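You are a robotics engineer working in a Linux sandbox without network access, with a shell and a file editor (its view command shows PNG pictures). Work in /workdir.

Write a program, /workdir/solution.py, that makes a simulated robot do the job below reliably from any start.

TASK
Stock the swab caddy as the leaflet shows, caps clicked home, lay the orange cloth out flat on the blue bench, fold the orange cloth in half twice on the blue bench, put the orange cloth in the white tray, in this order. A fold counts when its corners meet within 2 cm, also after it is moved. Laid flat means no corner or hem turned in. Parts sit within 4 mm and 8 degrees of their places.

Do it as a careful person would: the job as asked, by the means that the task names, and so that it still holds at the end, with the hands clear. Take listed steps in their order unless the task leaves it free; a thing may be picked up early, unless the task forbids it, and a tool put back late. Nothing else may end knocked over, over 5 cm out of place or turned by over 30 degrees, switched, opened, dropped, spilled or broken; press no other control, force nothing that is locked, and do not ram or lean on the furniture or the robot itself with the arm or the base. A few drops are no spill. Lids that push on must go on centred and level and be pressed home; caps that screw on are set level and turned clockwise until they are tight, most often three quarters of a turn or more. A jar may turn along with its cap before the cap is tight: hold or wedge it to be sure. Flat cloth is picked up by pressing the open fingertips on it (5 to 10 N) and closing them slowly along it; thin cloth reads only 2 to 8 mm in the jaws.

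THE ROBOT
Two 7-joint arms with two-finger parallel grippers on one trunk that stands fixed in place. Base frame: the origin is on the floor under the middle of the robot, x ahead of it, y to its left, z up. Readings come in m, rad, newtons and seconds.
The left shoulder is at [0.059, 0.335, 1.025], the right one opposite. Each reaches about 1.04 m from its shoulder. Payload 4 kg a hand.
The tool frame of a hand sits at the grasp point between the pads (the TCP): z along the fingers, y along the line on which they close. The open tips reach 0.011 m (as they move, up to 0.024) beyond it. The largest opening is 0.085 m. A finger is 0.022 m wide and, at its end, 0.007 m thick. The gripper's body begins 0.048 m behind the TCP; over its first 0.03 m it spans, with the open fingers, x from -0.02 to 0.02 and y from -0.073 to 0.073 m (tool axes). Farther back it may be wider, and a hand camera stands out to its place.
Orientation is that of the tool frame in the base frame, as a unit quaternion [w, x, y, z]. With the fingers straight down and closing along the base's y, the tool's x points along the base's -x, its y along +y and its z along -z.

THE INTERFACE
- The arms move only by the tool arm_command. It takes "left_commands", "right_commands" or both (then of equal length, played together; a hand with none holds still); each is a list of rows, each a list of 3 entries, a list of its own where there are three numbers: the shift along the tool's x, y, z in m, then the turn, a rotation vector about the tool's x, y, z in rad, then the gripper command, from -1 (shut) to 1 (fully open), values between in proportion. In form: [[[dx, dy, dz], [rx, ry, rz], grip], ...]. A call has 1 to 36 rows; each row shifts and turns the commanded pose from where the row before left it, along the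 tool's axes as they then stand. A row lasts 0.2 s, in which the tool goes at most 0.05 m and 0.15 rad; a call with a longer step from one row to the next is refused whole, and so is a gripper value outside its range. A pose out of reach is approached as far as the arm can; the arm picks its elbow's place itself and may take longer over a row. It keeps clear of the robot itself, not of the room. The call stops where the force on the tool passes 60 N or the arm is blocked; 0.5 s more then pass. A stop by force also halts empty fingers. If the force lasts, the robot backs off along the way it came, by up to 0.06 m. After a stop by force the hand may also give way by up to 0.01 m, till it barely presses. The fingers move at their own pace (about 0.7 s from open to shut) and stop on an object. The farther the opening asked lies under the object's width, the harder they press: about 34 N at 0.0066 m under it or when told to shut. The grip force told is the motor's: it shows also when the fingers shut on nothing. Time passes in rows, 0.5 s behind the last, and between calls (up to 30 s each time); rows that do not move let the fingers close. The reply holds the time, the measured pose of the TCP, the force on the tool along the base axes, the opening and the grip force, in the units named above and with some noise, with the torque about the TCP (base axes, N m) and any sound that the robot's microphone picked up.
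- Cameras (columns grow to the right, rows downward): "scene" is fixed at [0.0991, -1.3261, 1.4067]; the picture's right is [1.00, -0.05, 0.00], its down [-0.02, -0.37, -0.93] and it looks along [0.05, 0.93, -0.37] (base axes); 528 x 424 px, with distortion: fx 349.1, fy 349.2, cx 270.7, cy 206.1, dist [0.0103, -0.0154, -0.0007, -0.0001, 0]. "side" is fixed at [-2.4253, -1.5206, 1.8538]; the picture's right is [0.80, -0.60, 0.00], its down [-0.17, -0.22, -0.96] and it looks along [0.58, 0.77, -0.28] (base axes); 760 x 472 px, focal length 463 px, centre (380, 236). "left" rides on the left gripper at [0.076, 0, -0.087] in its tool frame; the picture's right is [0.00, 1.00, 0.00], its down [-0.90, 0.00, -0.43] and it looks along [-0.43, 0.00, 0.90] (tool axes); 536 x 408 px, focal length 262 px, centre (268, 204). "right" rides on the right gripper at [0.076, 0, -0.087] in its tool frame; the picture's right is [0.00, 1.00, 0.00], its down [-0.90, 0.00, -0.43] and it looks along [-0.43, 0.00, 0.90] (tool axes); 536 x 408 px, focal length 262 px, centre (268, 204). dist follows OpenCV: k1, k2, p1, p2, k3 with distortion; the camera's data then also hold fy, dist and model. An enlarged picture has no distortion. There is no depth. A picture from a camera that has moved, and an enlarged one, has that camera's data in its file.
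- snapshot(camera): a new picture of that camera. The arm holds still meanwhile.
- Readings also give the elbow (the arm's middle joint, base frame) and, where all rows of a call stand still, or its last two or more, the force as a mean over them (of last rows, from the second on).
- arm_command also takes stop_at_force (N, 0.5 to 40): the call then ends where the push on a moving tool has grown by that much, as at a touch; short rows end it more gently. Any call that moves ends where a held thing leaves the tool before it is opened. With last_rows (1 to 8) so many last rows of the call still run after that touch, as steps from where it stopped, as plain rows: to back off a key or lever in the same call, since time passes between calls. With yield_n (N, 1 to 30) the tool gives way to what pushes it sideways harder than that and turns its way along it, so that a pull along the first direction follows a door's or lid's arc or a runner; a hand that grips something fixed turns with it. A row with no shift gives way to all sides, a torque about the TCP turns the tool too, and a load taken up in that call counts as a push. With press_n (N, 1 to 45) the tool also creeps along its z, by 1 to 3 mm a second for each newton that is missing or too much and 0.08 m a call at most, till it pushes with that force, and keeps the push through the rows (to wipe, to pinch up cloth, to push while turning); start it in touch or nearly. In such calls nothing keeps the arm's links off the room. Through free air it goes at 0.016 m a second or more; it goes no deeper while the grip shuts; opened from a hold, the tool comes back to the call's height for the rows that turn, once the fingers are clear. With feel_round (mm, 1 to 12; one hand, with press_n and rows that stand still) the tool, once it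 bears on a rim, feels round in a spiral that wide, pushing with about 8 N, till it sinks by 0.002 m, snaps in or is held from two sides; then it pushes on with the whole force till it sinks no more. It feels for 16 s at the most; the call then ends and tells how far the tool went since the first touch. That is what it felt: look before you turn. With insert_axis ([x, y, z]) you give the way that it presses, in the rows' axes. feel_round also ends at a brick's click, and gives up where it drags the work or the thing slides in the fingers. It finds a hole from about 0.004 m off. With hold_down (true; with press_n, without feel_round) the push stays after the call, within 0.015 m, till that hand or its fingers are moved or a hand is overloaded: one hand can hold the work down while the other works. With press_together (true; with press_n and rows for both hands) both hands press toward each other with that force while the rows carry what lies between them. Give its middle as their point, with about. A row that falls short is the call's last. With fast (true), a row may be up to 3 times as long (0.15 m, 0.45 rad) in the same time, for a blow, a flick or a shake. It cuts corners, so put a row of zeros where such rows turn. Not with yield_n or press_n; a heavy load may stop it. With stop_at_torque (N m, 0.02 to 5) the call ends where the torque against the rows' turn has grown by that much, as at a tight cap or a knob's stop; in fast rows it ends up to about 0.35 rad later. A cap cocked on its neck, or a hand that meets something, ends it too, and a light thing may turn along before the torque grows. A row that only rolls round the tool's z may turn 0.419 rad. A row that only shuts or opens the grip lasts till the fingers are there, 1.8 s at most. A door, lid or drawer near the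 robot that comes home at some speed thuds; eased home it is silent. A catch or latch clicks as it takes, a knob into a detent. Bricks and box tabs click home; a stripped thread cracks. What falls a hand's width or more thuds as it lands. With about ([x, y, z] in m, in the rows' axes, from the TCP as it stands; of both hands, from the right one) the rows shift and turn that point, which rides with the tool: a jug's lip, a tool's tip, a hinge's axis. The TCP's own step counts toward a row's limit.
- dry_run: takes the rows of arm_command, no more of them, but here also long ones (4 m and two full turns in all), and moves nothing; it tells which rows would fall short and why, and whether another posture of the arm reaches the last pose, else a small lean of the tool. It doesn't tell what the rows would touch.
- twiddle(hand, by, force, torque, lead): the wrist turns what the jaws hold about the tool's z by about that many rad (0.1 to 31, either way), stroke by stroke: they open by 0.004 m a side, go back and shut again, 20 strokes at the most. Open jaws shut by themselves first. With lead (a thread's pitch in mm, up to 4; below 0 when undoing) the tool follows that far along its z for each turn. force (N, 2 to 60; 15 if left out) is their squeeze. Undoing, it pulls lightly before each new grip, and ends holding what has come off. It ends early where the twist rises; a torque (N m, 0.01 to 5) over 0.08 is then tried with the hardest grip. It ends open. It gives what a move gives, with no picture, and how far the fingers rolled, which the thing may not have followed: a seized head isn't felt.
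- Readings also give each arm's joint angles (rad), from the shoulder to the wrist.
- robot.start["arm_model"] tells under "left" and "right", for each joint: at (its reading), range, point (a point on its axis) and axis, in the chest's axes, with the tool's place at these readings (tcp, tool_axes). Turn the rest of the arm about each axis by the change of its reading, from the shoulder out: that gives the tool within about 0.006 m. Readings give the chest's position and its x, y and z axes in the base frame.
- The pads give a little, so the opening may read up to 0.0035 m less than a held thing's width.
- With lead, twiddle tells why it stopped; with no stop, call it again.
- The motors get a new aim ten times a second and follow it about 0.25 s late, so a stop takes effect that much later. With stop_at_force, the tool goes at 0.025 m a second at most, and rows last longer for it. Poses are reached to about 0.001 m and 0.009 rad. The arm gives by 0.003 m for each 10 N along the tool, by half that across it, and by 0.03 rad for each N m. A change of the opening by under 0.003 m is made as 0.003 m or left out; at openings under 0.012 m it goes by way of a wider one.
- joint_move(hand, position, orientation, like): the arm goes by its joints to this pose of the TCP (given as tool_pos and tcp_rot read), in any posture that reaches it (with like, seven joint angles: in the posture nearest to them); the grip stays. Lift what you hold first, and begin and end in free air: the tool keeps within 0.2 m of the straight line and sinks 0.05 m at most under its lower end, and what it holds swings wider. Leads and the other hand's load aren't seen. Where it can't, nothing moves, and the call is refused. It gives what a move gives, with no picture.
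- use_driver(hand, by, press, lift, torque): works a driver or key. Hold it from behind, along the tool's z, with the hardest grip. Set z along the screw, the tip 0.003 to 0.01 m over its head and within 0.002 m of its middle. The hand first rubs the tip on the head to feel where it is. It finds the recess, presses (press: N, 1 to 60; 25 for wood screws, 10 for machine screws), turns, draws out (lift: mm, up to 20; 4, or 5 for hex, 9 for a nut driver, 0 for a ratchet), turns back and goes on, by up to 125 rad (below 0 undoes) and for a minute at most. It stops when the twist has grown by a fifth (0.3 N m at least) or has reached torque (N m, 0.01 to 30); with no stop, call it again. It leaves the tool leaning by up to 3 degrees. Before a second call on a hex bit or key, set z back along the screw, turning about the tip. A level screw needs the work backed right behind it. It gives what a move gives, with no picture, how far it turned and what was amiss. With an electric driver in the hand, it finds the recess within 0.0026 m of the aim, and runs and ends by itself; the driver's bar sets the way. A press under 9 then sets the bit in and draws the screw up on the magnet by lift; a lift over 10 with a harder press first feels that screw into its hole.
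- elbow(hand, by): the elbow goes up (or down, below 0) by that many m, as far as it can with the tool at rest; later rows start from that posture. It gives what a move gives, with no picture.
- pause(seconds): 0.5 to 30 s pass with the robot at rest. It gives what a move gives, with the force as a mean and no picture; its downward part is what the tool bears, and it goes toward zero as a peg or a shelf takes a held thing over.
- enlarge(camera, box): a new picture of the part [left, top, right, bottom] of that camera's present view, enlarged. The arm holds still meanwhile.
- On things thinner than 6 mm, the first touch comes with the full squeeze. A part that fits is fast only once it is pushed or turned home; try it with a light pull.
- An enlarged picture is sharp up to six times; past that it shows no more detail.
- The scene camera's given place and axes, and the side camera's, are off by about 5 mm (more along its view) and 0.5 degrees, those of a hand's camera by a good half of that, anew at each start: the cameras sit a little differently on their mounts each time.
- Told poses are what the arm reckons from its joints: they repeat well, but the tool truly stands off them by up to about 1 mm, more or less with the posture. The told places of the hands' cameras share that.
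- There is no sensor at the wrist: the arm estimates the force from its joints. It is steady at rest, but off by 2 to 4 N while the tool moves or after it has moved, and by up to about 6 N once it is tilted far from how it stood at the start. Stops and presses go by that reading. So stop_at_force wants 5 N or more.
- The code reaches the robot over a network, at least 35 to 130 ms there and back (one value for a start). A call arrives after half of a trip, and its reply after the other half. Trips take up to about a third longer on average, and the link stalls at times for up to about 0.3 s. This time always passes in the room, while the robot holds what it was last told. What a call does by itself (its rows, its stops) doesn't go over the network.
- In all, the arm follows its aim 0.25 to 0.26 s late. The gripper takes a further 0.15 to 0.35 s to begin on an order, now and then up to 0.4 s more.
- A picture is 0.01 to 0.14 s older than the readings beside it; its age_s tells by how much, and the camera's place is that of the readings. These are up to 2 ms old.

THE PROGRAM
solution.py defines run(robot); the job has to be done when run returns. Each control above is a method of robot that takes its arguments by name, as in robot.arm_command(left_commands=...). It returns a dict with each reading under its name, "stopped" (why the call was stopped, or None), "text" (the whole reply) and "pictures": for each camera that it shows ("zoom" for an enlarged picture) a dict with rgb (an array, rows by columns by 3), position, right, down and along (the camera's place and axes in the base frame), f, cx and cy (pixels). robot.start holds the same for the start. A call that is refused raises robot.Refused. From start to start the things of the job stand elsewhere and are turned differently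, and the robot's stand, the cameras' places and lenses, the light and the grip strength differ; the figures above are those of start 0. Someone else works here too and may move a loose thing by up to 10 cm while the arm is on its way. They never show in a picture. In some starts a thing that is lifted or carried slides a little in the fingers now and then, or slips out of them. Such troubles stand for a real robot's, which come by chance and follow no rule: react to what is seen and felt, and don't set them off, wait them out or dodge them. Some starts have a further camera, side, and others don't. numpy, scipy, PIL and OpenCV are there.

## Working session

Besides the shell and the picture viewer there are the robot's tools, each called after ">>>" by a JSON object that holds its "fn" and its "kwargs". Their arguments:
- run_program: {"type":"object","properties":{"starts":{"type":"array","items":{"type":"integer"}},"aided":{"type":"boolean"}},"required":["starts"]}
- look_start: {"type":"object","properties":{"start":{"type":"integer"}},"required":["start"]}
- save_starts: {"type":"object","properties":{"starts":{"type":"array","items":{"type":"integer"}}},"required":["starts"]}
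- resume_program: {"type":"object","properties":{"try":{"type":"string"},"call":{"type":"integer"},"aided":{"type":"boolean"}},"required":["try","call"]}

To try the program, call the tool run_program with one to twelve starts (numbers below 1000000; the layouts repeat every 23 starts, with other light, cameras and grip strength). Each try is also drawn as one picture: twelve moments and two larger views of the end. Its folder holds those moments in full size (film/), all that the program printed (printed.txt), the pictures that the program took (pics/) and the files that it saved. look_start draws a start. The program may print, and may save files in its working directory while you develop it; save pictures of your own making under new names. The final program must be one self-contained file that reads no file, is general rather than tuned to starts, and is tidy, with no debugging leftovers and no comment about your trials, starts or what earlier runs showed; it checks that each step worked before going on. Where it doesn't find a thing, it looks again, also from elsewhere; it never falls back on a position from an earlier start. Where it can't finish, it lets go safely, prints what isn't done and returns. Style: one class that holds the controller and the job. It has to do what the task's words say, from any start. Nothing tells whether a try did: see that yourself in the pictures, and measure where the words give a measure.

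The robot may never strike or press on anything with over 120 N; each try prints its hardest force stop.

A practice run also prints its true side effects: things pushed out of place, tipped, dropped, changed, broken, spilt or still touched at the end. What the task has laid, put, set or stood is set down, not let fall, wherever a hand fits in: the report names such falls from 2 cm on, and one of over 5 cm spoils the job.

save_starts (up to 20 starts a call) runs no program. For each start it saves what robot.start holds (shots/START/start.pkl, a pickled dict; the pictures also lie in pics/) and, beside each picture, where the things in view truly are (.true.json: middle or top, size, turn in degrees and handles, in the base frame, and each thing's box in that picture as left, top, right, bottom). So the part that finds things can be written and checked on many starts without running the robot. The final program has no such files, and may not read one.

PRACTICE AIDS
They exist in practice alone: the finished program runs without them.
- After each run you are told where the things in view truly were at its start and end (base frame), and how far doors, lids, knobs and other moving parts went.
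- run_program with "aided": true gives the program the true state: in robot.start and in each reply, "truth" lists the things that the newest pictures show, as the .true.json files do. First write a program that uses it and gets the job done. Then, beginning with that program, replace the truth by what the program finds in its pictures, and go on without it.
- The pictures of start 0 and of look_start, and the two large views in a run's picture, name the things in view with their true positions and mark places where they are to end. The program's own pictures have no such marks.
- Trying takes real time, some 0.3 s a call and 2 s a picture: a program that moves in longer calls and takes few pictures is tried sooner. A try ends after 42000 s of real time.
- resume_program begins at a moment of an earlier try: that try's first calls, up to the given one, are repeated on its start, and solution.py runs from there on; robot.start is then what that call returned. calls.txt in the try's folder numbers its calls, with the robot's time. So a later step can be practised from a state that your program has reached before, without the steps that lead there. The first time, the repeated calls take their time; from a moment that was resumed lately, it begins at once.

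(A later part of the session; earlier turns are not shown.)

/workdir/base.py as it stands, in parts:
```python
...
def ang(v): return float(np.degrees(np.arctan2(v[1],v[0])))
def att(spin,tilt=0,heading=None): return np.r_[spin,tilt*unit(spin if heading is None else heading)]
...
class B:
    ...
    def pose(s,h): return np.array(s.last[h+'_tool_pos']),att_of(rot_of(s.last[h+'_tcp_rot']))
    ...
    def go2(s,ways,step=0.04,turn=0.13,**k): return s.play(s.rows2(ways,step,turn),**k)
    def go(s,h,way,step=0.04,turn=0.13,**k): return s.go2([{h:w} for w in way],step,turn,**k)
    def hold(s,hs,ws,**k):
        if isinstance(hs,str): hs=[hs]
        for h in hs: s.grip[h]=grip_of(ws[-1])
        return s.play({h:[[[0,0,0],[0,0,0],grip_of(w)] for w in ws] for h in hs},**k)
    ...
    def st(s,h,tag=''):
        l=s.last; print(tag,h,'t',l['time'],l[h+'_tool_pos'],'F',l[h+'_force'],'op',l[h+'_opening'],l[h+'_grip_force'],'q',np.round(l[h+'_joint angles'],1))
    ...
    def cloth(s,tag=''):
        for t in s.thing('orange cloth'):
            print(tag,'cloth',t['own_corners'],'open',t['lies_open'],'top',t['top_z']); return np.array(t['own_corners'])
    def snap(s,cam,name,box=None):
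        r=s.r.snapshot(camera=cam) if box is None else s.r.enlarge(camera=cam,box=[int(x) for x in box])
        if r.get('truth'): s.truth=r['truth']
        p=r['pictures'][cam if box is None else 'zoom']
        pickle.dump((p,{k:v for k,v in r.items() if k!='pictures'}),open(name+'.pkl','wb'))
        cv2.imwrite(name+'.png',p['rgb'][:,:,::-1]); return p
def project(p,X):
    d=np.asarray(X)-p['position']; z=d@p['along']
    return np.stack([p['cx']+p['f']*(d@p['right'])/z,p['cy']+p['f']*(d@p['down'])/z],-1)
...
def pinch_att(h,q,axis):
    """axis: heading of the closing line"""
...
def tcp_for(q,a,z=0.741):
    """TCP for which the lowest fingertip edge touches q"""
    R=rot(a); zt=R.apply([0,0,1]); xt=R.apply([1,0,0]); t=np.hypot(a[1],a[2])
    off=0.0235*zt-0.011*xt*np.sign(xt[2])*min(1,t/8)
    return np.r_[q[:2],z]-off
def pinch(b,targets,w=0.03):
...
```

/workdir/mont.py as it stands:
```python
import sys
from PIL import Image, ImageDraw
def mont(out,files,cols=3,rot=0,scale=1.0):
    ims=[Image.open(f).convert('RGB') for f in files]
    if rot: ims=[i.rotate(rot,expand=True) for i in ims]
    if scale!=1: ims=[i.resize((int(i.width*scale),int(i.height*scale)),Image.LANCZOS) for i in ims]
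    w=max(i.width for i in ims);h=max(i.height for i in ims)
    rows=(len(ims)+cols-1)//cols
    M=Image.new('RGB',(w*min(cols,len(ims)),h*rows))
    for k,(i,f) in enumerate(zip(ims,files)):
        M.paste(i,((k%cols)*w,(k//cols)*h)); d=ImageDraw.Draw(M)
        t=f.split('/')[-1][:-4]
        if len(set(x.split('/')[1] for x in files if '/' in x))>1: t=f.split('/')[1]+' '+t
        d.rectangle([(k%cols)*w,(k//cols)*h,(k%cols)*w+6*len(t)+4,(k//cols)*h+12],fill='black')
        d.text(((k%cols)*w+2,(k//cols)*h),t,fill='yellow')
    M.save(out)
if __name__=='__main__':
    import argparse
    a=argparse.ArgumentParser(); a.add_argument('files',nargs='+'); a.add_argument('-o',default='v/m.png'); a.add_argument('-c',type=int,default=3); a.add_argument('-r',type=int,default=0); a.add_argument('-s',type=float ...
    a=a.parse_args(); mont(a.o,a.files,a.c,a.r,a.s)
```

>>> {"fn": "resume_program", "kwargs": {"try": "006_start0", "call": 24, "aided": true}}

```text
start 0: the program ran to its end; ended at 73 s after 10 calls; force stops 0; side effects: none; picture: runs/007_start0/film.png
truly, at the start (base frame, m): alcohol spray middle [0.685, 0.375, 0.799], turned -90.0 degrees; swab tube middle [0.6, 0.375, 0.785], turned -90.0 degrees; swab tube middle [0.6, 0.325, 0.785], turned -90.0 degrees; inspection torch middle [0.685, 0.25, 0.79], turned -90.0 degrees; die brush middle [0.689, 0.19, 0.754], turned -90.0 degrees; test strip vial middle [0.733, 0.33, 0.776], turned -90.0 degrees; spray cap middle [0.685, 0.312, 0.762], turned -90.0 degrees; test swab middle [0.599, 0.258, 0.786], turned -90.0 degrees; test swab middle [0.602, 0.204, 0.786], turned -90.0 degrees; orange cloth middle [0.745, -0.081, 0.76], its own corners [[0.823, -0.037, 0.741],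 [0.801, -0.12, 0.741], [0.777, -0.109, 0.786], [0.709, 0.019, 0.741]], 24% lying open; blue bench top [0.81, 0.05, 0.74], turned -90.0 degrees; white tray top [0.756, -0.316, 0.744], turned -116.0 degrees; caddy board middle [0.71, 0.29, 0.769], turned -90.0 degrees; swab caddy middle [0.81, 0.29, 0.765], turned -90.0 degrees
truly, at the end (base frame, m): alcohol spray middle [0.685, 0.375, 0.799], turned -90.0 degrees; swab tube middle [0.6, 0.375, 0.785], turned -90.0 degrees; swab tube middle [0.6, 0.325, 0.785], turned -90.0 degrees; inspection torch middle [0.685, 0.25, 0.79], turned -90.0 degrees; die brush middle [0.689, 0.19, 0.754], turned -90.0 degrees; test strip vial middle [0.733, 0.33, 0.776], turned -90.0 degrees; spray cap middle [0.685, 0.312, 0.762], turned -90.0 degrees; test swab middle [0.599, 0.258, 0.786], turned -90.0 degrees; test swab middle [0.602, 0.204, 0.786], turned -90.0 degrees; orange cloth middle [0.611, -0.001, 0.746], its own corners [[0.789, -0.03, 0.743], [0.634, -0.152, 0.741], [0.634, -0.016, 0.746], [0.577, 0.164, 0.741]], 63% lying open; blue bench top [0.81, 0.05, 0.74], turned -90.0 degrees; white tray top [0.756, -0.316, 0.744], turned -116.0 degrees; caddy board middle [0.71, 0.29, 0.769], turned -90.0 degrees; swab caddy middle [0.81, 0.29, 0.765], turned -90.0 degrees; cloth tray middle [0.756, -0.316, 0.752], turned -116.0 degrees
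truly, parts that move: pink mailer left outer wall turns from 90 (shut) to 0 (open) degrees: -0 at the start, -0 to -0 on the way, -0 at the end; pink mailer left inner wall turns from 90 (shut) to 0 (open) degrees: 0 at the start, 0 to 0 on the way, 0 at the end
 cloth [[0.715, 0.036, 0.741], [0.651, -0.153, 0.742], [0.616, -0.004, 0.741], [0.653, 0.173, 0.771]] open 0.38 top 0.798
hem 1 84
hem -1 120
pinch right [ 0.6344 -0.0651] [105.552  -0.      0.   ]
pinched right t 58.6 [0.6364, -0.0653, 0.7666] F [0.6, 0.6, 6.5] op 0.0072 18.4 q [ 0.2  1.1 -0.7  1.   0.7  1.1  1. ]
L 0.08720754930010542 chord 0.2736811685243937
 left t 61.6 [0.6797, 0.1373, 1.0004] F [2.2, -1.1, 0.0] op 0.0023 33.7 q [-0.1  0.6 -0.6  1.4  0.5  0.7 -0.1]
 right t 61.6 [0.6783, -0.1358, 0.9938] F [0.2, 1.5, -0.3] op 0.002 34.1 q [-0.2  0.7 -0.8  1.5  0.7  0.8  1. ]
 cloth [[0.717, -0.015, 0.771], [0.679, -0.15, 0.861], [0.65, -0.045, 0.838], [0.681, 0.137, 0.961]] open 0.25 top 0.99
 cloth [[0.789, -0.03, 0.743], [0.634, -0.152, 0.741], [0.634, -0.016, 0.746], [0.577, 0.164, 0.741]] open 0.63 top 0.769
```

```bash
cd /workdir; R=$(ls -d runs/* | tail -1); python3 mont.py -c 2 $R/a?.png
```

```text
(no output)
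```

View /workdir/v/m.png

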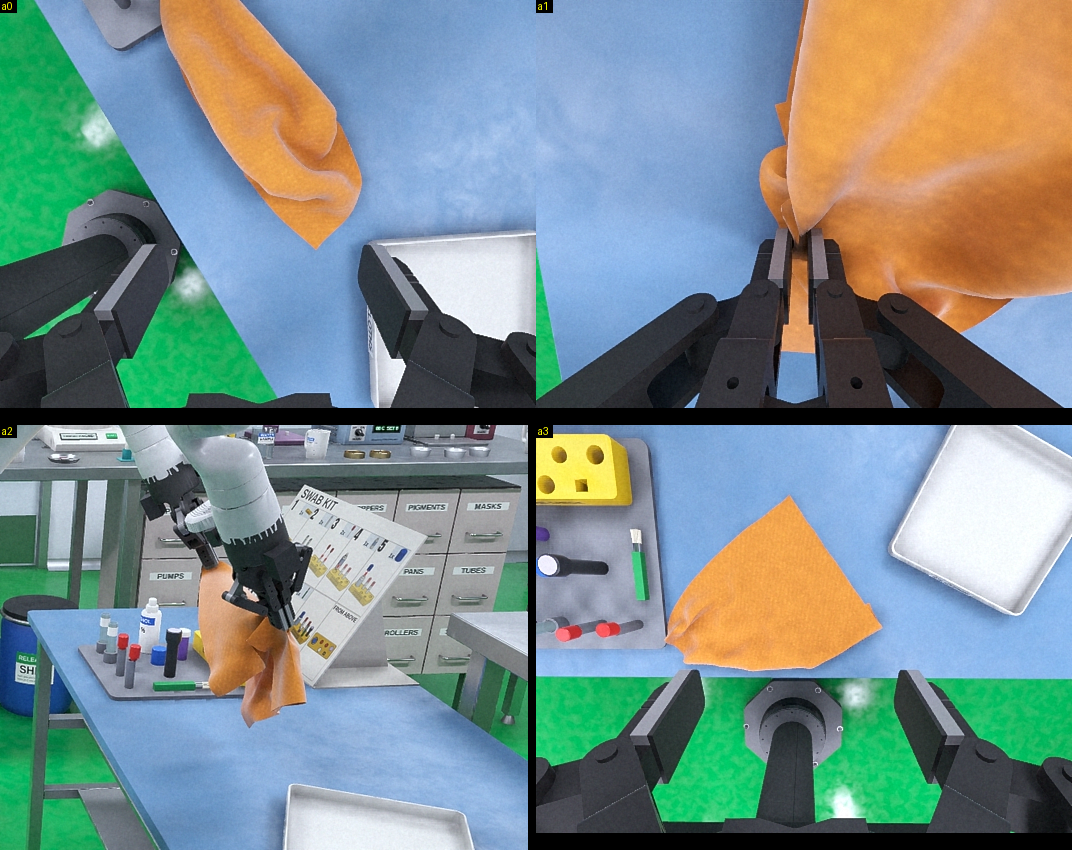

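```bash
cd /workdir; cat > e5.py <<'E'
def run(robot):
    b=B(robot)
    p=b.snap('right','a0'); c=b.cloth()[:,:2]
    A,Bq=c[3],c[0]; d=(Bq-A)/np.linalg.norm(Bq-A); n=np.array([d[1],-d[0]]); L=np.linalg.norm(Bq-A)
    n*=np.sign((c.mean(0)-A)@n)
    b.go('right',[([0.62,-0.15,0.95],None)])
    pinch(b,{'left':(A+0.014*d+0.012*n,ang(d)),'right':(Bq-0.014*d+0.012*n,ang(d))})
    b.snap('right','a1'); b.snap('left','a2')
    chord=L-0.03
    pl,al=b.pose('left'); pr,ar=b.pose('right'); print(al,ar)
    def both(x,z,t,y=0.0): return {'left':([x,y+chord/2,z],att(0,t)),'right':([x,y-chord/2,z],att(0,t))}
    b.go2([{'left':(pl+[0,0,0.1],None),'right':(pr+[0,0,0.1],None)},both(0.7,1.1,30)],step=0.03)
    b.st('left');b.st('right')
    b.snap('scene','a3',[330,120,480,270]); b.cloth()
    b.go2([both(0.85,1.08,55),both(0.85,1.02,50),both(0.56,0.775,0)],step=0.025)
    b.snap('scene','a4',[330,160,480,310]); b.cloth()
    b.hold(['left','right'],[0.04])
    b.go2([both(0.53,0.9,0),{'left':([0.5,0.3,1.0],att(0,10),0.085),'right':([0.62,-0.05,1.05],att(0,15),0.085)}])
    b.snap('right','a5'); b.cloth()
E
cat base.py e5.py > solution.py; tail -1 runs/007_start0/calls.txt
```

```text
34 73.2 s snapshot
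```

>>> {"fn": "resume_program", "kwargs": {"try": "007_start0", "call": 34, "aided": true}}

```text
start 0: the program ran to its end; ended at 111 s after 14 calls; force stops 0; side effects: none; picture: runs/008_start0/film.png
truly, at the start (base frame, m): alcohol spray middle [0.685, 0.375, 0.799], turned -90.0 degrees; swab tube middle [0.6, 0.375, 0.785], turned -90.0 degrees; swab tube middle [0.6, 0.325, 0.785], turned -90.0 degrees; inspection torch middle [0.685, 0.25, 0.79], turned -90.0 degrees; die brush middle [0.689, 0.19, 0.754], turned -90.0 degrees; test strip vial middle [0.733, 0.33, 0.776], turned -90.0 degrees; spray cap middle [0.685, 0.312, 0.762], turned -90.0 degrees; test swab middle [0.599, 0.258, 0.786], turned -90.0 degrees; test swab middle [0.602, 0.204, 0.786], turned -90.0 degrees; orange cloth middle [0.745, -0.081, 0.76], its own corners [[0.823, -0.037, 0.741], [0.801, -0.12, 0.741], [0.777, -0.109, 0.786], [0.709, 0.019, 0.741]], 24% lying open; blue bench top [0.81, 0.05, 0.74], turned -90.0 degrees; white tray top [0.756, -0.316, 0.744], turned -116.0 degrees; caddy board middle [0.71, 0.29, 0.769], turned -90.0 degrees; swab caddy middle [0.81, 0.29, 0.765], turned -90.0 degrees
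truly, at the end (base frame, m): alcohol spray middle [0.685, 0.375, 0.799], turned -90.0 degrees; swab tube middle [0.6, 0.375, 0.785], turned -90.0 degrees; swab tube middle [0.6, 0.325, 0.785], turned -90.0 degrees; inspection torch middle [0.685, 0.25, 0.79], turned -90.0 degrees; die brush middle [0.689, 0.19, 0.754], turned -90.0 degrees; test strip vial middle [0.733, 0.33, 0.776], turned -90.0 degrees; spray cap middle [0.685, 0.312, 0.762], turned -90.0 degrees; test swab middle [0.6, 0.258, 0.786], turned -90.0 degrees; test swab middle [0.602, 0.204, 0.786], turned -90.0 degrees; orange cloth middle [0.656, 0.012, 0.743], its own corners [[0.552, -0.135, 0.751], [0.804, -0.128, 0.741], [0.781, 0.164, 0.754], [0.584, 0.134, 0.743]], 83% lying open; blue bench top [0.81, 0.05, 0.74], turned -90.0 degrees; white tray top [0.756, -0.316, 0.744], turned -116.0 degrees; caddy board middle [0.71, 0.29, 0.769], turned -90.0 degrees; swab caddy middle [0.81, 0.29, 0.765], turned -90.0 degrees; cloth tray middle [0.756, -0.316, 0.752], turned -116.0 degrees
truly, parts that move: pink mailer left outer wall turns from 90 (shut) to 0 (open) degrees: -0 at the start, -0 to -0 on the way, -0 at the end; pink mailer left inner wall turns from 90 (shut) to 0 (open) degrees: 0 at the start, 0 to 0 on the way, 0 at the end; pink mailer back wall turns from 90 (shut) to 0 (open) degrees: -0 at the start, -0 to -0 on the way, -0 at the end
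 cloth [[0.789, -0.03, 0.743], [0.634, -0.152, 0.741], [0.634, -0.016, 0.746], [0.577, 0.164, 0.741]] open 0.63 top 0.769
pinch left [0.5792 0.1457] [47.5385  0.      0.    ]
pinch right [ 0.7706 -0.0294] [47.5385 13.5019 14.7546]
pinched left t 91.2 [0.5816, 0.1448, 0.7659] F [-0.6, -0.7, 6.6] op 0.0029 10.7 q [ 0.2  0.9 -0.2  1.5  0.2  0.8 -1.3]
pinched right t 95.8 [0.7748, -0.0243, 0.7662] F [-1.4, -1.0, 6.7] op 0.0016 34.3 q [ 0.2  1.3 -0.6  0.8  0.4  0.9  0.3]
[47.6458  0.4995 -0.2804] [47.4521 13.6804 14.6983]
 left t 99.4 [0.7012, 0.1278, 1.0944] F [0.4, -0.3, -1.1] op 0.0029 10.5 q [ 0.2  0.6 -0.3  1.1  0.4  1.1 -0.6]
 right t 99.4 [0.7012, -0.129, 1.094] F [0.8, 0.9, -0.3] op 0.0016 33.6 q [ 0.2  0.6 -0.3  1.1  0.4  1.1 -0.6]
 cloth [[0.713, -0.128, 1.071], [0.692, -0.132, 0.803], [0.678, 0.141, 0.816], [0.729, 0.128, 1.083]] open 0.12 top 1.099
 cloth [[0.558, -0.129, 0.751], [0.805, -0.128, 0.741], [0.781, 0.164, 0.753], [0.578, 0.129, 0.752]] open 0.83 top 0.767
 cloth [[0.552, -0.135, 0.751], [0.804, -0.128, 0.741], [0.781, 0.164, 0.754], [0.584, 0.134, 0.743]] open 0.83 top 0.765
```

```bash
cd /workdir; R=$(ls -d runs/* | tail -1); python3 mont.py -c 3 $R/a?.png
```

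```text
(no output)
```

View /workdir/v/m.png

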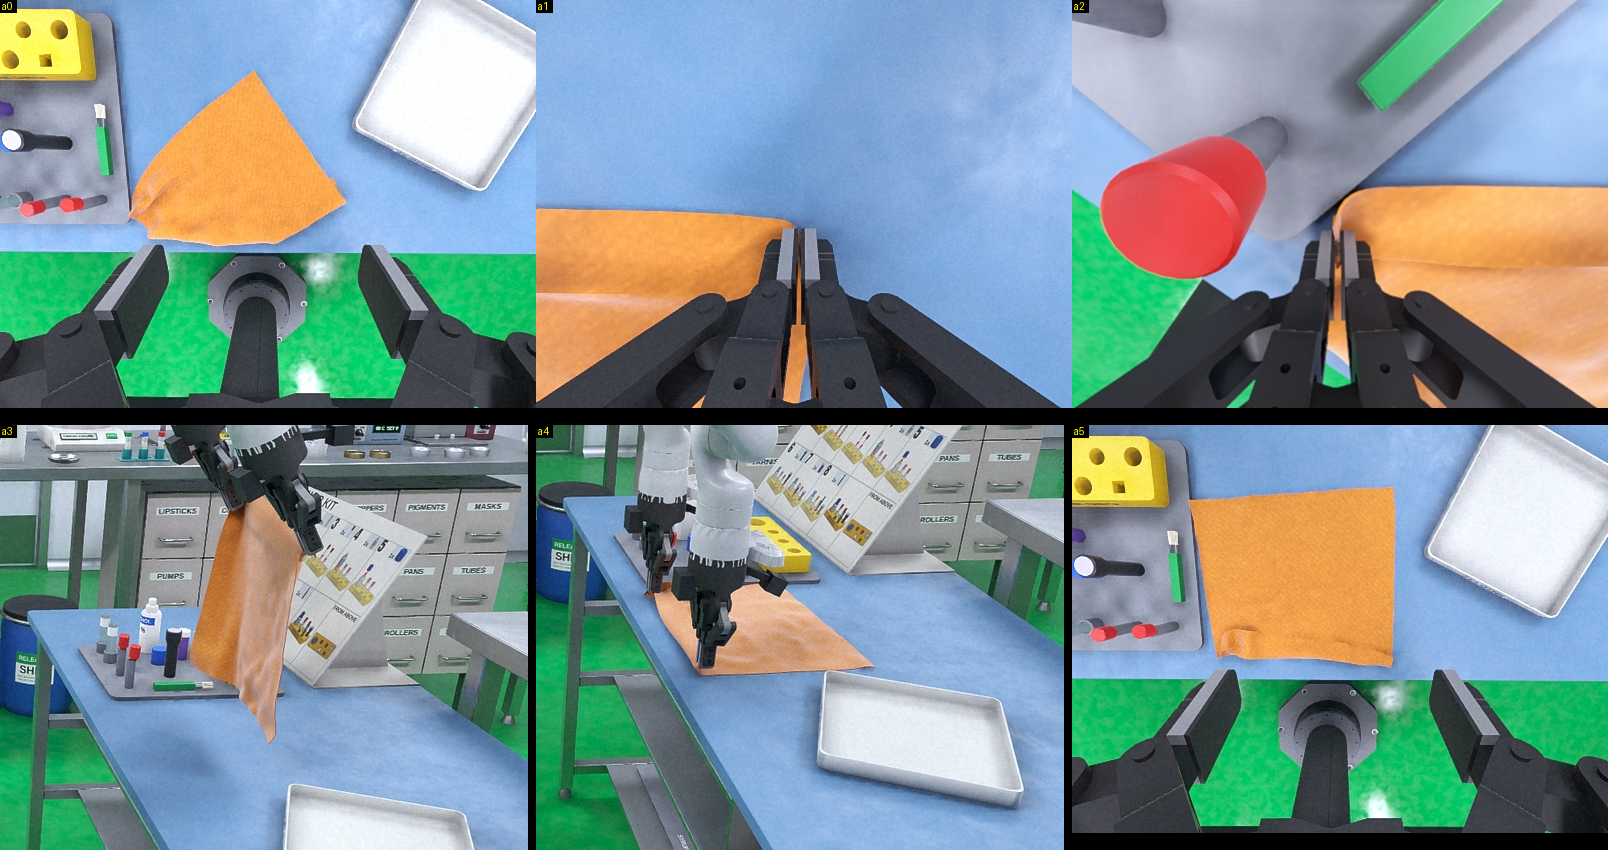

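```bash
cd /workdir; cat >> base.py <<'E'
def zoom_at(b,cam,name,X,size,full=None):
    r=b.r.snapshot(camera=cam); p=r['pictures'][cam]
    u,v=project(p,X); half=max(45,p['f']*size/2/np.linalg.norm(X-p['position']))
    H,W=p['rgb'].shape[:2]; u=np.clip(u,half,W-half); v=np.clip(v,half*.76,H-half*.76)
    return b.snap(cam,name,[u-half,v-half*.76,u+half,v+half*.76])
E
cat > e6.py <<'E'
def run(robot):
    b=B(robot)
    p=b.snap('right','a0'); c=b.cloth()[:,:2]
    A,Bq=c[2],c[1]; d=(Bq-A)/np.linalg.norm(Bq-A); n=np.array([d[1],-d[0]]); L=np.linalg.norm(Bq-A)
    n*=np.sign((c.mean(0)-A)@n)
    b.go2([{'right':([0.68,-0.15,0.95],att(0,25)),'left':([0.74,0.12,0.86],att(-60,65))}])
    pinch(b,{'right':(Bq-0.014*d+0.012*n,ang(d))})
    b.snap('right','a1'); zoom_at(b,'left','a2',b.pose('right')[0],0.12); b.cloth()
    pr,ar=b.pose('right')
    b.go('right',[(pr+[0,0,0.03],None)])
    zoom_at(b,'left','a3',b.pose('right')[0],0.12); b.cloth()
    b.go('left',[([0.72,0.14,0.88],att(0,20))])
    pinch(b,{'left':(A+0.022*d+0.012*n,ang(d))})
    b.snap('left','a4'); b.cloth()
    chord=L-0.036
    pl,al=b.pose('left'); pr,ar=b.pose('right'); print(al,ar)
    def both(x,z,t,y=0.0): return {'left':([x,y+chord/2,z],att(0,t)),'right':([x,y-chord/2,z],att(0,t))}
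    b.go2([{'left':(pl+[0,0,0.1],None),'right':(pr+[0,0,0.1],None)},both(0.66,1.1,30)],step=0.03)
    b.st('left');b.st('right')
    b.snap('scene','a5',[330,120,480,270]); b.cloth()
    b.go2([both(0.55,1.08,20),both(0.55,1.04,20),both(0.815,0.775,30)],step=0.025)
    b.snap('scene','a6',[330,160,480,310]); b.cloth()
    b.hold(['left','right'],[0.04])
    b.go2([both(0.80,0.9,30),{'left':([0.5,0.3,1.0],att(0,10),0.085),'right':([0.62,-0.05,1.05],att(0,15),0.085)}])
    b.snap('right','a7'); b.cloth()
E
cat base.py e6.py > solution.py; tail -1 runs/008_start0/calls.txt
```

```text
48 110.5 s snapshot
```

>>> {"fn": "resume_program", "kwargs": {"try": "008_start0", "call": 48, "aided": true}}

```text
start 0: the program ran to its end; ended at 151 s after 21 calls; force stops 0; side effects: none; picture: runs/009_start0/film.png
truly, at the start (base frame, m): alcohol spray middle [0.685, 0.375, 0.799], turned -90.0 degrees; swab tube middle [0.6, 0.375, 0.785], turned -90.0 degrees; swab tube middle [0.6, 0.325, 0.785], turned -90.0 degrees; inspection torch middle [0.685, 0.25, 0.79], turned -90.0 degrees; die brush middle [0.689, 0.19, 0.754], turned -90.0 degrees; test strip vial middle [0.733, 0.33, 0.776], turned -90.0 degrees; spray cap middle [0.685, 0.312, 0.762], turned -90.0 degrees; test swab middle [0.599, 0.258, 0.786], turned -90.0 degrees; test swab middle [0.602, 0.204, 0.786], turned -90.0 degrees; orange cloth middle [0.745, -0.081, 0.76], its own corners [[0.823, -0.037, 0.741], [0.801, -0.12, 0.741], [0.777, -0.109, 0.786], [0.709, 0.019, 0.741]], 24% lying open; blue bench top [0.81, 0.05, 0.74], turned -90.0 degrees; white tray top [0.756, -0.316, 0.744], turned -116.0 degrees; caddy board middle [0.71, 0.29, 0.769], turned -90.0 degrees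; swab caddy middle [0.81, 0.29, 0.765], turned -90.0 degrees
truly, at the end (base frame, m): alcohol spray middle [0.685, 0.375, 0.799], turned -90.0 degrees; swab tube middle [0.6, 0.375, 0.785], turned -90.0 degrees; swab tube middle [0.6, 0.325, 0.785], turned -90.0 degrees; inspection torch middle [0.685, 0.25, 0.79], turned -90.0 degrees; die brush middle [0.689, 0.19, 0.754], turned -90.0 degrees; test strip vial middle [0.733, 0.33, 0.776], turned -90.0 degrees; spray cap middle [0.685, 0.312, 0.762], turned -90.0 degrees; test swab middle [0.6, 0.258, 0.786], turned -90.0 degrees; test swab middle [0.602, 0.204, 0.786], turned -90.0 degrees; orange cloth middle [0.66, -0.116, 0.756], its own corners [[0.626, -0.217, 0.744], [0.826, -0.133, 0.741], [0.593, -0.158, 0.748], [0.628, -0.061, 0.745]], 37% lying open; blue bench top [0.81, 0.05, 0.74], turned -90.0 degrees; white tray top [0.756, -0.316, 0.744], turned -116.0 degrees; caddy board middle [0.71, 0.29, 0.769], turned -90.0 degrees; swab caddy middle [0.81, 0.29, 0.765], turned -90.0 degrees; cloth tray middle [0.756, -0.316, 0.752], turned -116.0 degrees
truly, parts that move: pink mailer back wall turns from 90 (shut) to 0 (open) degrees: -0 at the start, -0 to -0 on the way, -0 at the end; pink mailer left outer wall turns from 90 (shut) to 0 (open) degrees: -0 at the start, -0 to -0 on the way, -0 at the end
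 cloth [[0.552, -0.135, 0.751], [0.804, -0.128, 0.741], [0.781, 0.164, 0.754], [0.584, 0.134, 0.743]] open 0.83 top 0.765
pinch right [ 0.7909 -0.115 ] [ 4.5037 14.9537  1.1779]
pinched right t 124.9 [0.7998, -0.1136, 0.767] F [-0.8, -0.5, 7.0] op 0.002 19.0 q [ 0.2  1.2 -0.3  0.7  0.4  1.  -0.4]
 cloth [[0.558, -0.142, 0.749], [0.803, -0.113, 0.741], [0.796, 0.156, 0.746], [0.588, 0.132, 0.743]] open 0.83 top 0.766
 cloth [[0.561, -0.146, 0.749], [0.802, -0.115, 0.762], [0.8, 0.151, 0.746], [0.593, 0.129, 0.743]] open 0.83 top 0.775
pinch left [0.7708 0.1411] [ 4.5037 14.9537  1.1779]
pinched left t 136.9 [0.7777, 0.1409, 0.7672] F [0.0, -0.3, 6.5] op 0.0 28.0 q [ 0.3  1.1  0.   0.9  0.1  0.9 -0.4]
 cloth [[0.564, -0.141, 0.749], [0.802, -0.115, 0.762], [0.801, 0.149, 0.75], [0.599, 0.135, 0.745]] open 0.81 top 0.775
[ 4.5073 14.9103  0.9317] [ 4.0495 15.2677  1.    ]
   | stopped in row 3 (left hand): the held thing left the tool; the commanded pose is now the measured one
 left t 138.4 [0.7766, 0.1414, 0.8234] F [0.8, 0.4, -0.2] op 0.0 27.6 q [ 0.3  1.1  0.   0.8  0.1  1.  -0.4]
 right t 138.4 [0.7984, -0.115, 0.8503] F [0.0, -0.7, 0.3] op 0.002 18.7 q [ 0.2  1.2 -0.3  0.6  0.4  1.2 -0.4]
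 cloth [[0.583, -0.16, 0.749], [0.802, -0.115, 0.825], [0.829, 0.128, 0.748], [0.618, 0.116, 0.745]] open 0.77 top 0.839
 cloth [[0.625, -0.217, 0.744], [0.825, -0.128, 0.75], [0.594, -0.157, 0.749], [0.629, -0.06, 0.746]] open 0.35 top 0.798
 cloth [[0.626, -0.217, 0.744], [0.826, -0.133, 0.741], [0.593, -0.158, 0.748], [0.628, -0.061, 0.745]] open 0.37 top 0.796
```

```bash
cd /workdir; R=$(ls -d runs/* | tail -1); python3 mont.py -c 3 $R/a[1-9].png; tail -1 $R/calls.txt
```

```text
69 151.1 s snapshot
```

View /workdir/v/m.png

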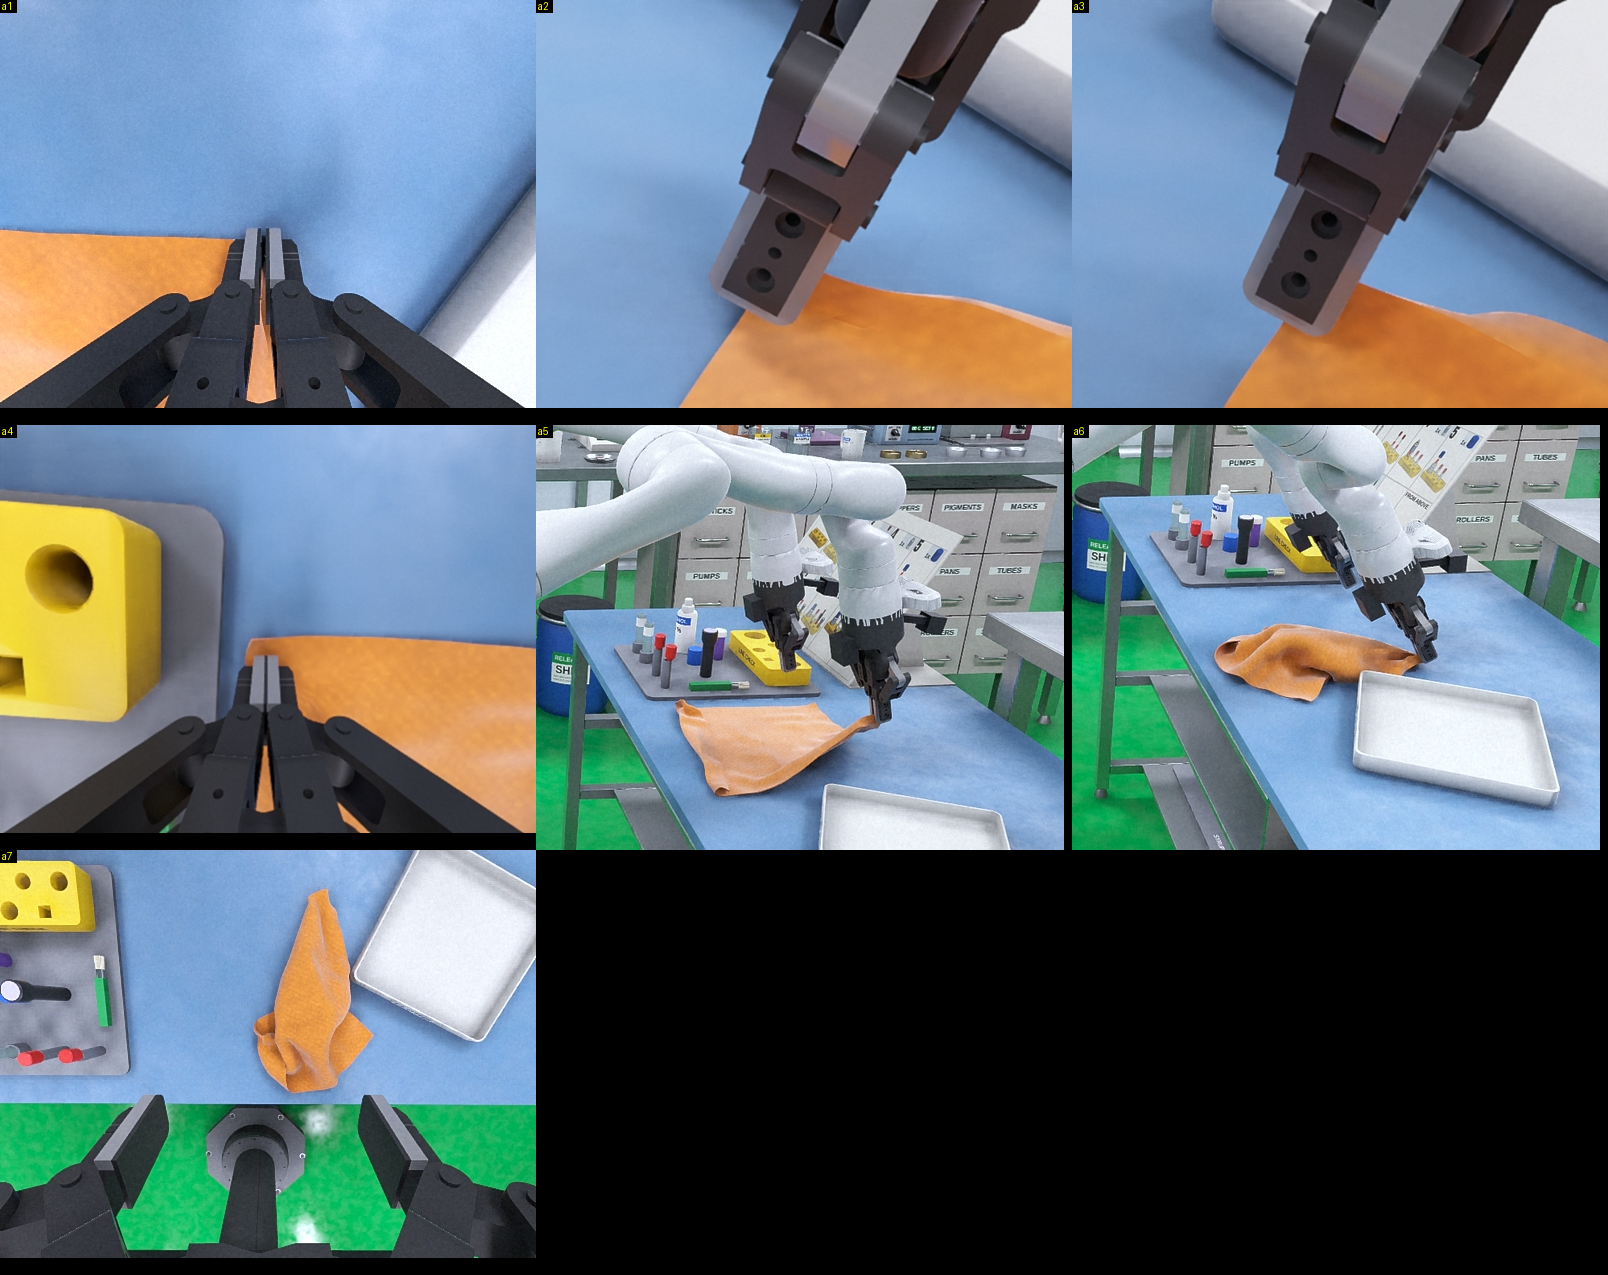

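```bash
cd /workdir; cat >> base.py <<'E'
def pinch2(b,targets,w=0.03,n=8,press=7,pre=2):
    T={}
    for h,t in targets.items():
        q=t[0]; a=pinch_att(h,q,t[1]) if np.isscalar(t[1]) else t[1]; T[h]=(tcp_for(q,a),a); print('pinch',h,q,a)
    b.go2([{h:(p+[0,0,0.05],a,w) for h,(p,a) in T.items()},{h:(p+[0,0,0.001],a,w) for h,(p,a) in T.items()}])
    t0=b.last['time']
    b.hold(list(T),[w]*pre+list(np.linspace(w,0,n))+[0],press_n=press)
    if b.last['stopped']: b.hold(list(T),[0,0])
    for h in T: b.st(h,'pinched %.1f'%(b.last['time']-t0))
    return T
E
cat > e6.py <<'E'
def run(robot):
    b=B(robot)
    p=b.snap('right','a0'); c=b.cloth()[:,:2]
    A,Bq=c[2],c[1]; d=(Bq-A)/np.linalg.norm(Bq-A); n=np.array([d[1],-d[0]]); L=np.linalg.norm(Bq-A)
    n*=np.sign((c.mean(0)-A)@n)
    b.go2([{'right':([0.68,-0.15,0.95],att(0,25)),'left':([0.68,0.15,0.95],att(0,25))}])
    pinch2(b,{'right':(Bq-0.008*d+0.012*n,ang(d)),'left':(A+0.008*d+0.012*n,ang(d))})
    b.snap('right','a1'); b.snap('left','a2'); b.cloth()
    chord=L-0.018
    pl,al=b.pose('left'); pr,ar=b.pose('right'); print(al,ar)
    def both(x,z,t,y=0.0): return {'left':([x,y+chord/2,z],att(0,t)),'right':([x,y-chord/2,z],att(0,t))}
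    b.go2([{'left':(pl+[0,0,0.1],None),'right':(pr+[0,0,0.1],None)},both(0.66,1.1,30)],step=0.03)
    b.st('left');b.st('right')
    b.snap('scene','a5',[330,120,480,270]); b.cloth()
    b.go2([both(0.55,1.08,20),both(0.55,1.04,20),both(0.815,0.775,30)],step=0.025)
    b.snap('scene','a6',[330,160,480,310]); b.cloth()
    b.hold(['left','right'],[0.04])
    b.go2([both(0.80,0.9,30),{'left':([0.5,0.3,1.0],att(0,10),0.085),'right':([0.62,-0.05,1.05],att(0,15),0.085)}])
    b.snap('right','a7'); b.cloth()
E
cat base.py e6.py > solution.py
```

```text
(no output)
```

>>> {"fn": "resume_program", "kwargs": {"try": "008_start0", "call": 48, "aided": true}}

```text
start 0: the program ran to its end; ended at 140 s after 13 calls; force stops 0; side effects: none; picture: runs/010_start0/film.png
truly, at the start (base frame, m): alcohol spray middle [0.685, 0.375, 0.799], turned -90.0 degrees; swab tube middle [0.6, 0.375, 0.785], turned -90.0 degrees; swab tube middle [0.6, 0.325, 0.785], turned -90.0 degrees; inspection torch middle [0.685, 0.25, 0.79], turned -90.0 degrees; die brush middle [0.689, 0.19, 0.754], turned -90.0 degrees; test strip vial middle [0.733, 0.33, 0.776], turned -90.0 degrees; spray cap middle [0.685, 0.312, 0.762], turned -90.0 degrees; test swab middle [0.599, 0.258, 0.786], turned -90.0 degrees; test swab middle [0.602, 0.204, 0.786], turned -90.0 degrees; orange cloth middle [0.745, -0.081, 0.76], its own corners [[0.823, -0.037, 0.741], [0.801, -0.12, 0.741], [0.777, -0.109, 0.786], [0.709, 0.019, 0.741]], 24% lying open; blue bench top [0.81, 0.05, 0.74], turned -90.0 degrees; white tray top [0.756, -0.316, 0.744], turned -116.0 degrees; caddy board middle [0.71, 0.29, 0.769], turned -90.0 degrees; swab caddy middle [0.81, 0.29, 0.765],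 turned -90.0 degrees
truly, at the end (base frame, m): alcohol spray middle [0.685, 0.375, 0.799], turned -90.0 degrees; swab tube middle [0.6, 0.375, 0.785], turned -90.0 degrees; swab tube middle [0.6, 0.325, 0.785], turned -90.0 degrees; inspection torch middle [0.685, 0.25, 0.79], turned -90.0 degrees; die brush middle [0.689, 0.19, 0.754], turned -90.0 degrees; test strip vial middle [0.733, 0.33, 0.776], turned -90.0 degrees; spray cap middle [0.685, 0.312, 0.762], turned -90.0 degrees; test swab middle [0.601, 0.258, 0.786], turned -90.0 degrees; test swab middle [0.602, 0.204, 0.786], turned -90.0 degrees; orange cloth middle [0.671, -0.132, 0.753], its own corners [[0.565, -0.222, 0.745], [0.822, -0.145, 0.749], [0.603, -0.185, 0.743], [0.7, -0.091, 0.742]], 36% lying open; blue bench top [0.81, 0.05, 0.74], turned -90.0 degrees; white tray top [0.756, -0.316, 0.744], turned -116.0 degrees; caddy board middle [0.71, 0.29, 0.769], turned -90.0 degrees; swab caddy middle [0.81, 0.29, 0.765], turned -90.0 degrees; cloth tray middle [0.756, -0.316, 0.752], turned -116.0 degrees
truly, parts that move: pink mailer back wall turns from 90 (shut) to 0 (open) degrees: -0 at the start, -0 to -0 on the way, -0 at the end; pink mailer left outer wall turns from 90 (shut) to 0 (open) degrees: -0 at the start, -0 to -0 on the way, -0 at the end
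 cloth [[0.552, -0.135, 0.751], [0.804, -0.128, 0.741], [0.781, 0.164, 0.754], [0.584, 0.134, 0.743]] open 0.83 top 0.765
pinch right [ 0.7914 -0.121 ] [ 4.5037 14.9537  1.1779]
pinch left [0.7697 0.1551] [4.5037 9.9691 0.7852]
pinched 8.9 right t 124.5 [0.8011, -0.1198, 0.7658] F [-0.2, -1.4, 6.0] op 0.0016 33.4 q [ 0.2  1.2 -0.4  0.7  0.5  1.  -0.4]
pinched 8.9 left t 124.5 [0.7761, 0.1563, 0.7666] F [-1.8, 0.0, 4.2] op 0.0 27.1 q [ 0.2  1.2 -0.3  0.7  0.4  1.1 -0.5]
 cloth [[0.565, -0.146, 0.749], [0.795, -0.12, 0.741], [0.808, 0.146, 0.746], [0.596, 0.129, 0.743]] open 0.83 top 0.766
[4.4847 9.7093 1.1836] [ 4.5119 15.4606  1.7594]
 left t 129.0 [0.6597, 0.1399, 1.0965] F [-0.4, 0.8, -0.1] op 0.0 27.4 q [ 0.2  0.5 -0.4  1.3  0.5  1.  -0.6]
 right t 129.0 [0.6603, -0.1353, 1.095] F [0.9, -0.4, -0.5] op 0.0016 33.6 q [ 0.2  0.5 -0.3  1.3  0.5  1.  -0.6]
 cloth [[0.591, -0.221, 0.815], [0.66, -0.135, 1.069], [0.621, -0.19, 0.825], [0.734, -0.108, 0.755]] open 0.19 top 1.08
 cloth [[0.566, -0.222, 0.744], [0.817, -0.138, 0.75], [0.604, -0.185, 0.745], [0.7, -0.091, 0.742]] open 0.35 top 0.78
 cloth [[0.565, -0.222, 0.745], [0.822, -0.145, 0.749], [0.603, -0.185, 0.743], [0.7, -0.091, 0.742]] open 0.36 top 0.78
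```

```bash
cd /workdir; R=$(ls -d runs/* | tail -1); python3 mont.py -c 3 $R/a[1-9].png; tail -1 $R/calls.txt
```

```text
61 140.0 s snapshot
```

View /workdir/v/m.png

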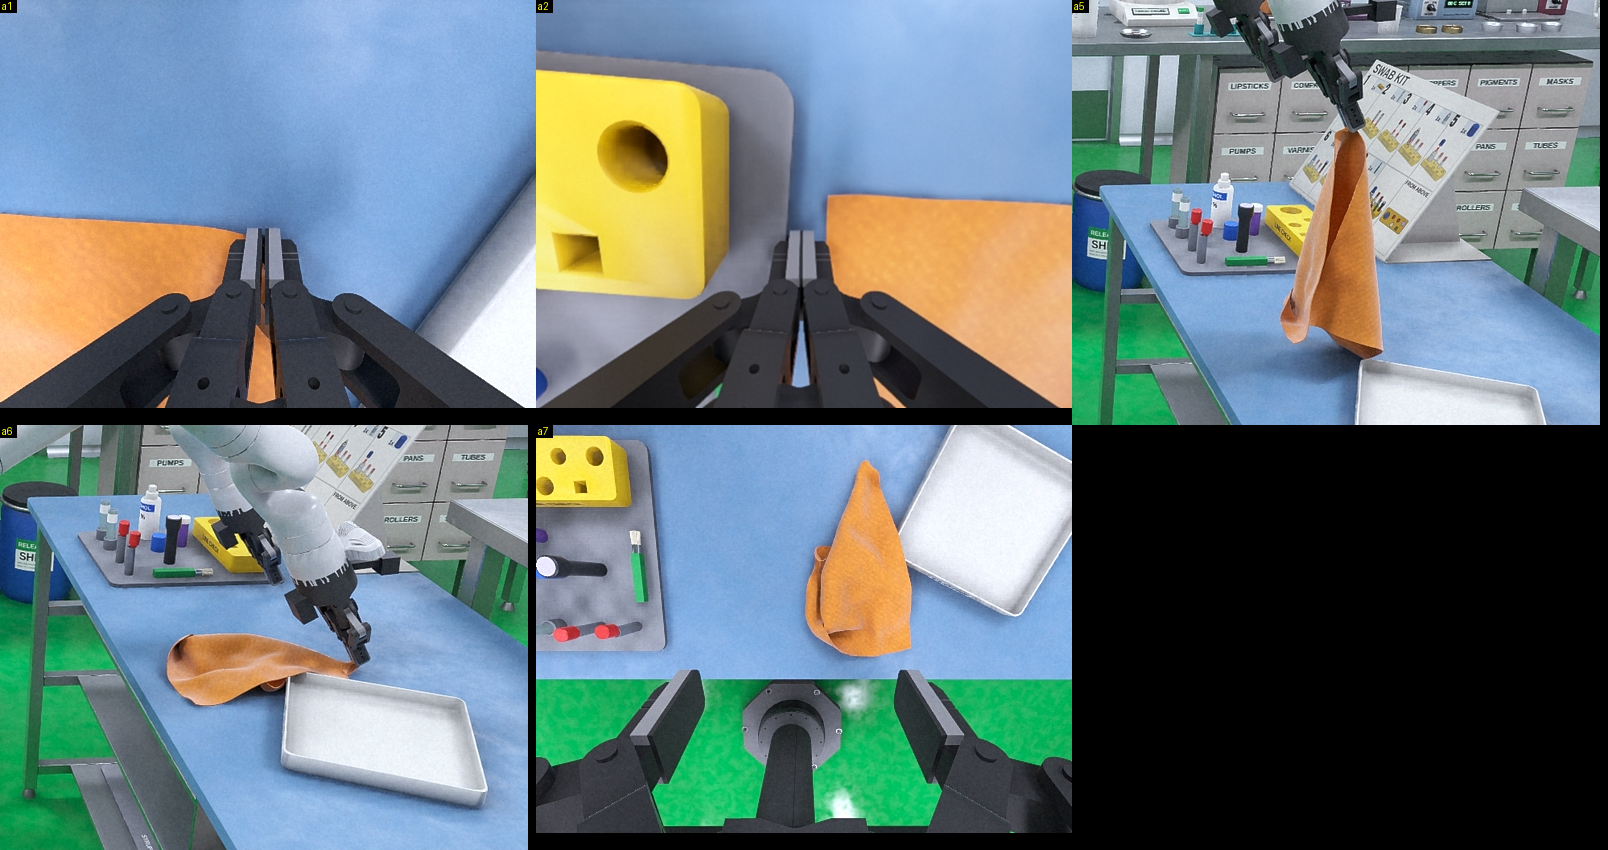

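```bash
cd /workdir; cat > e6.py <<'E'
def run(robot):
    b=B(robot)
    p=b.snap('right','a0'); c=b.cloth()[:,:2]
    A,Bq=c[2],c[1]; d=(Bq-A)/np.linalg.norm(Bq-A); n=np.array([d[1],-d[0]]); L=np.linalg.norm(Bq-A)
    n*=np.sign((c.mean(0)-A)@n)
    b.go2([{'right':([0.72,-0.13,0.85],att(0,20)),'left':([0.72,0.13,0.85],att(0,20))}])
    pinch2(b,{'right':(Bq-0.008*d+0.012*n,ang(d))},n=4)
    pr,ar=b.pose('right')
    b.go('right',[(pr+[0,0.02,0.015],None)])
    b.snap('left','a1'); c=b.cloth()[:,:2]
    pinch2(b,{'left':(c[2]+0.008*d+0.012*n,ang(d))},n=4)
    b.snap('left','a2'); b.cloth()
    if min(b.last['left_opening'],b.last['right_opening'])<0.001: return
    chord=L-0.014
    pl,al=b.pose('left'); pr,ar=b.pose('right'); print(al,ar)
    def both(x,z,t,y=0.0): return {'left':([x,y+chord/2,z],att(0,t)),'right':([x,y-chord/2,z],att(0,t))}
    b.go2([{'left':(pl+[0,0,0.1],None),'right':(pr+[0,0,0.1],None)},both(0.66,1.1,30)],step=0.03)
    b.st('left');b.st('right')
    b.snap('scene','a5',[330,120,480,270]); b.cloth()
    b.go2([both(0.55,1.08,20),both(0.55,1.04,20),both(0.815,0.775,30)],step=0.025)
    b.snap('scene','a6',[330,160,480,310]); b.cloth()
    b.hold(['left','right'],[0.03])
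    b.go2([both(0.80,0.9,30),{'left':([0.5,0.3,1.0],att(0,10),0.085),'right':([0.62,-0.05,1.05],att(0,15),0.085)}])
    b.snap('right','a7'); b.cloth()
E
cat base.py e6.py > solution.py
```

```text
(no output)
```

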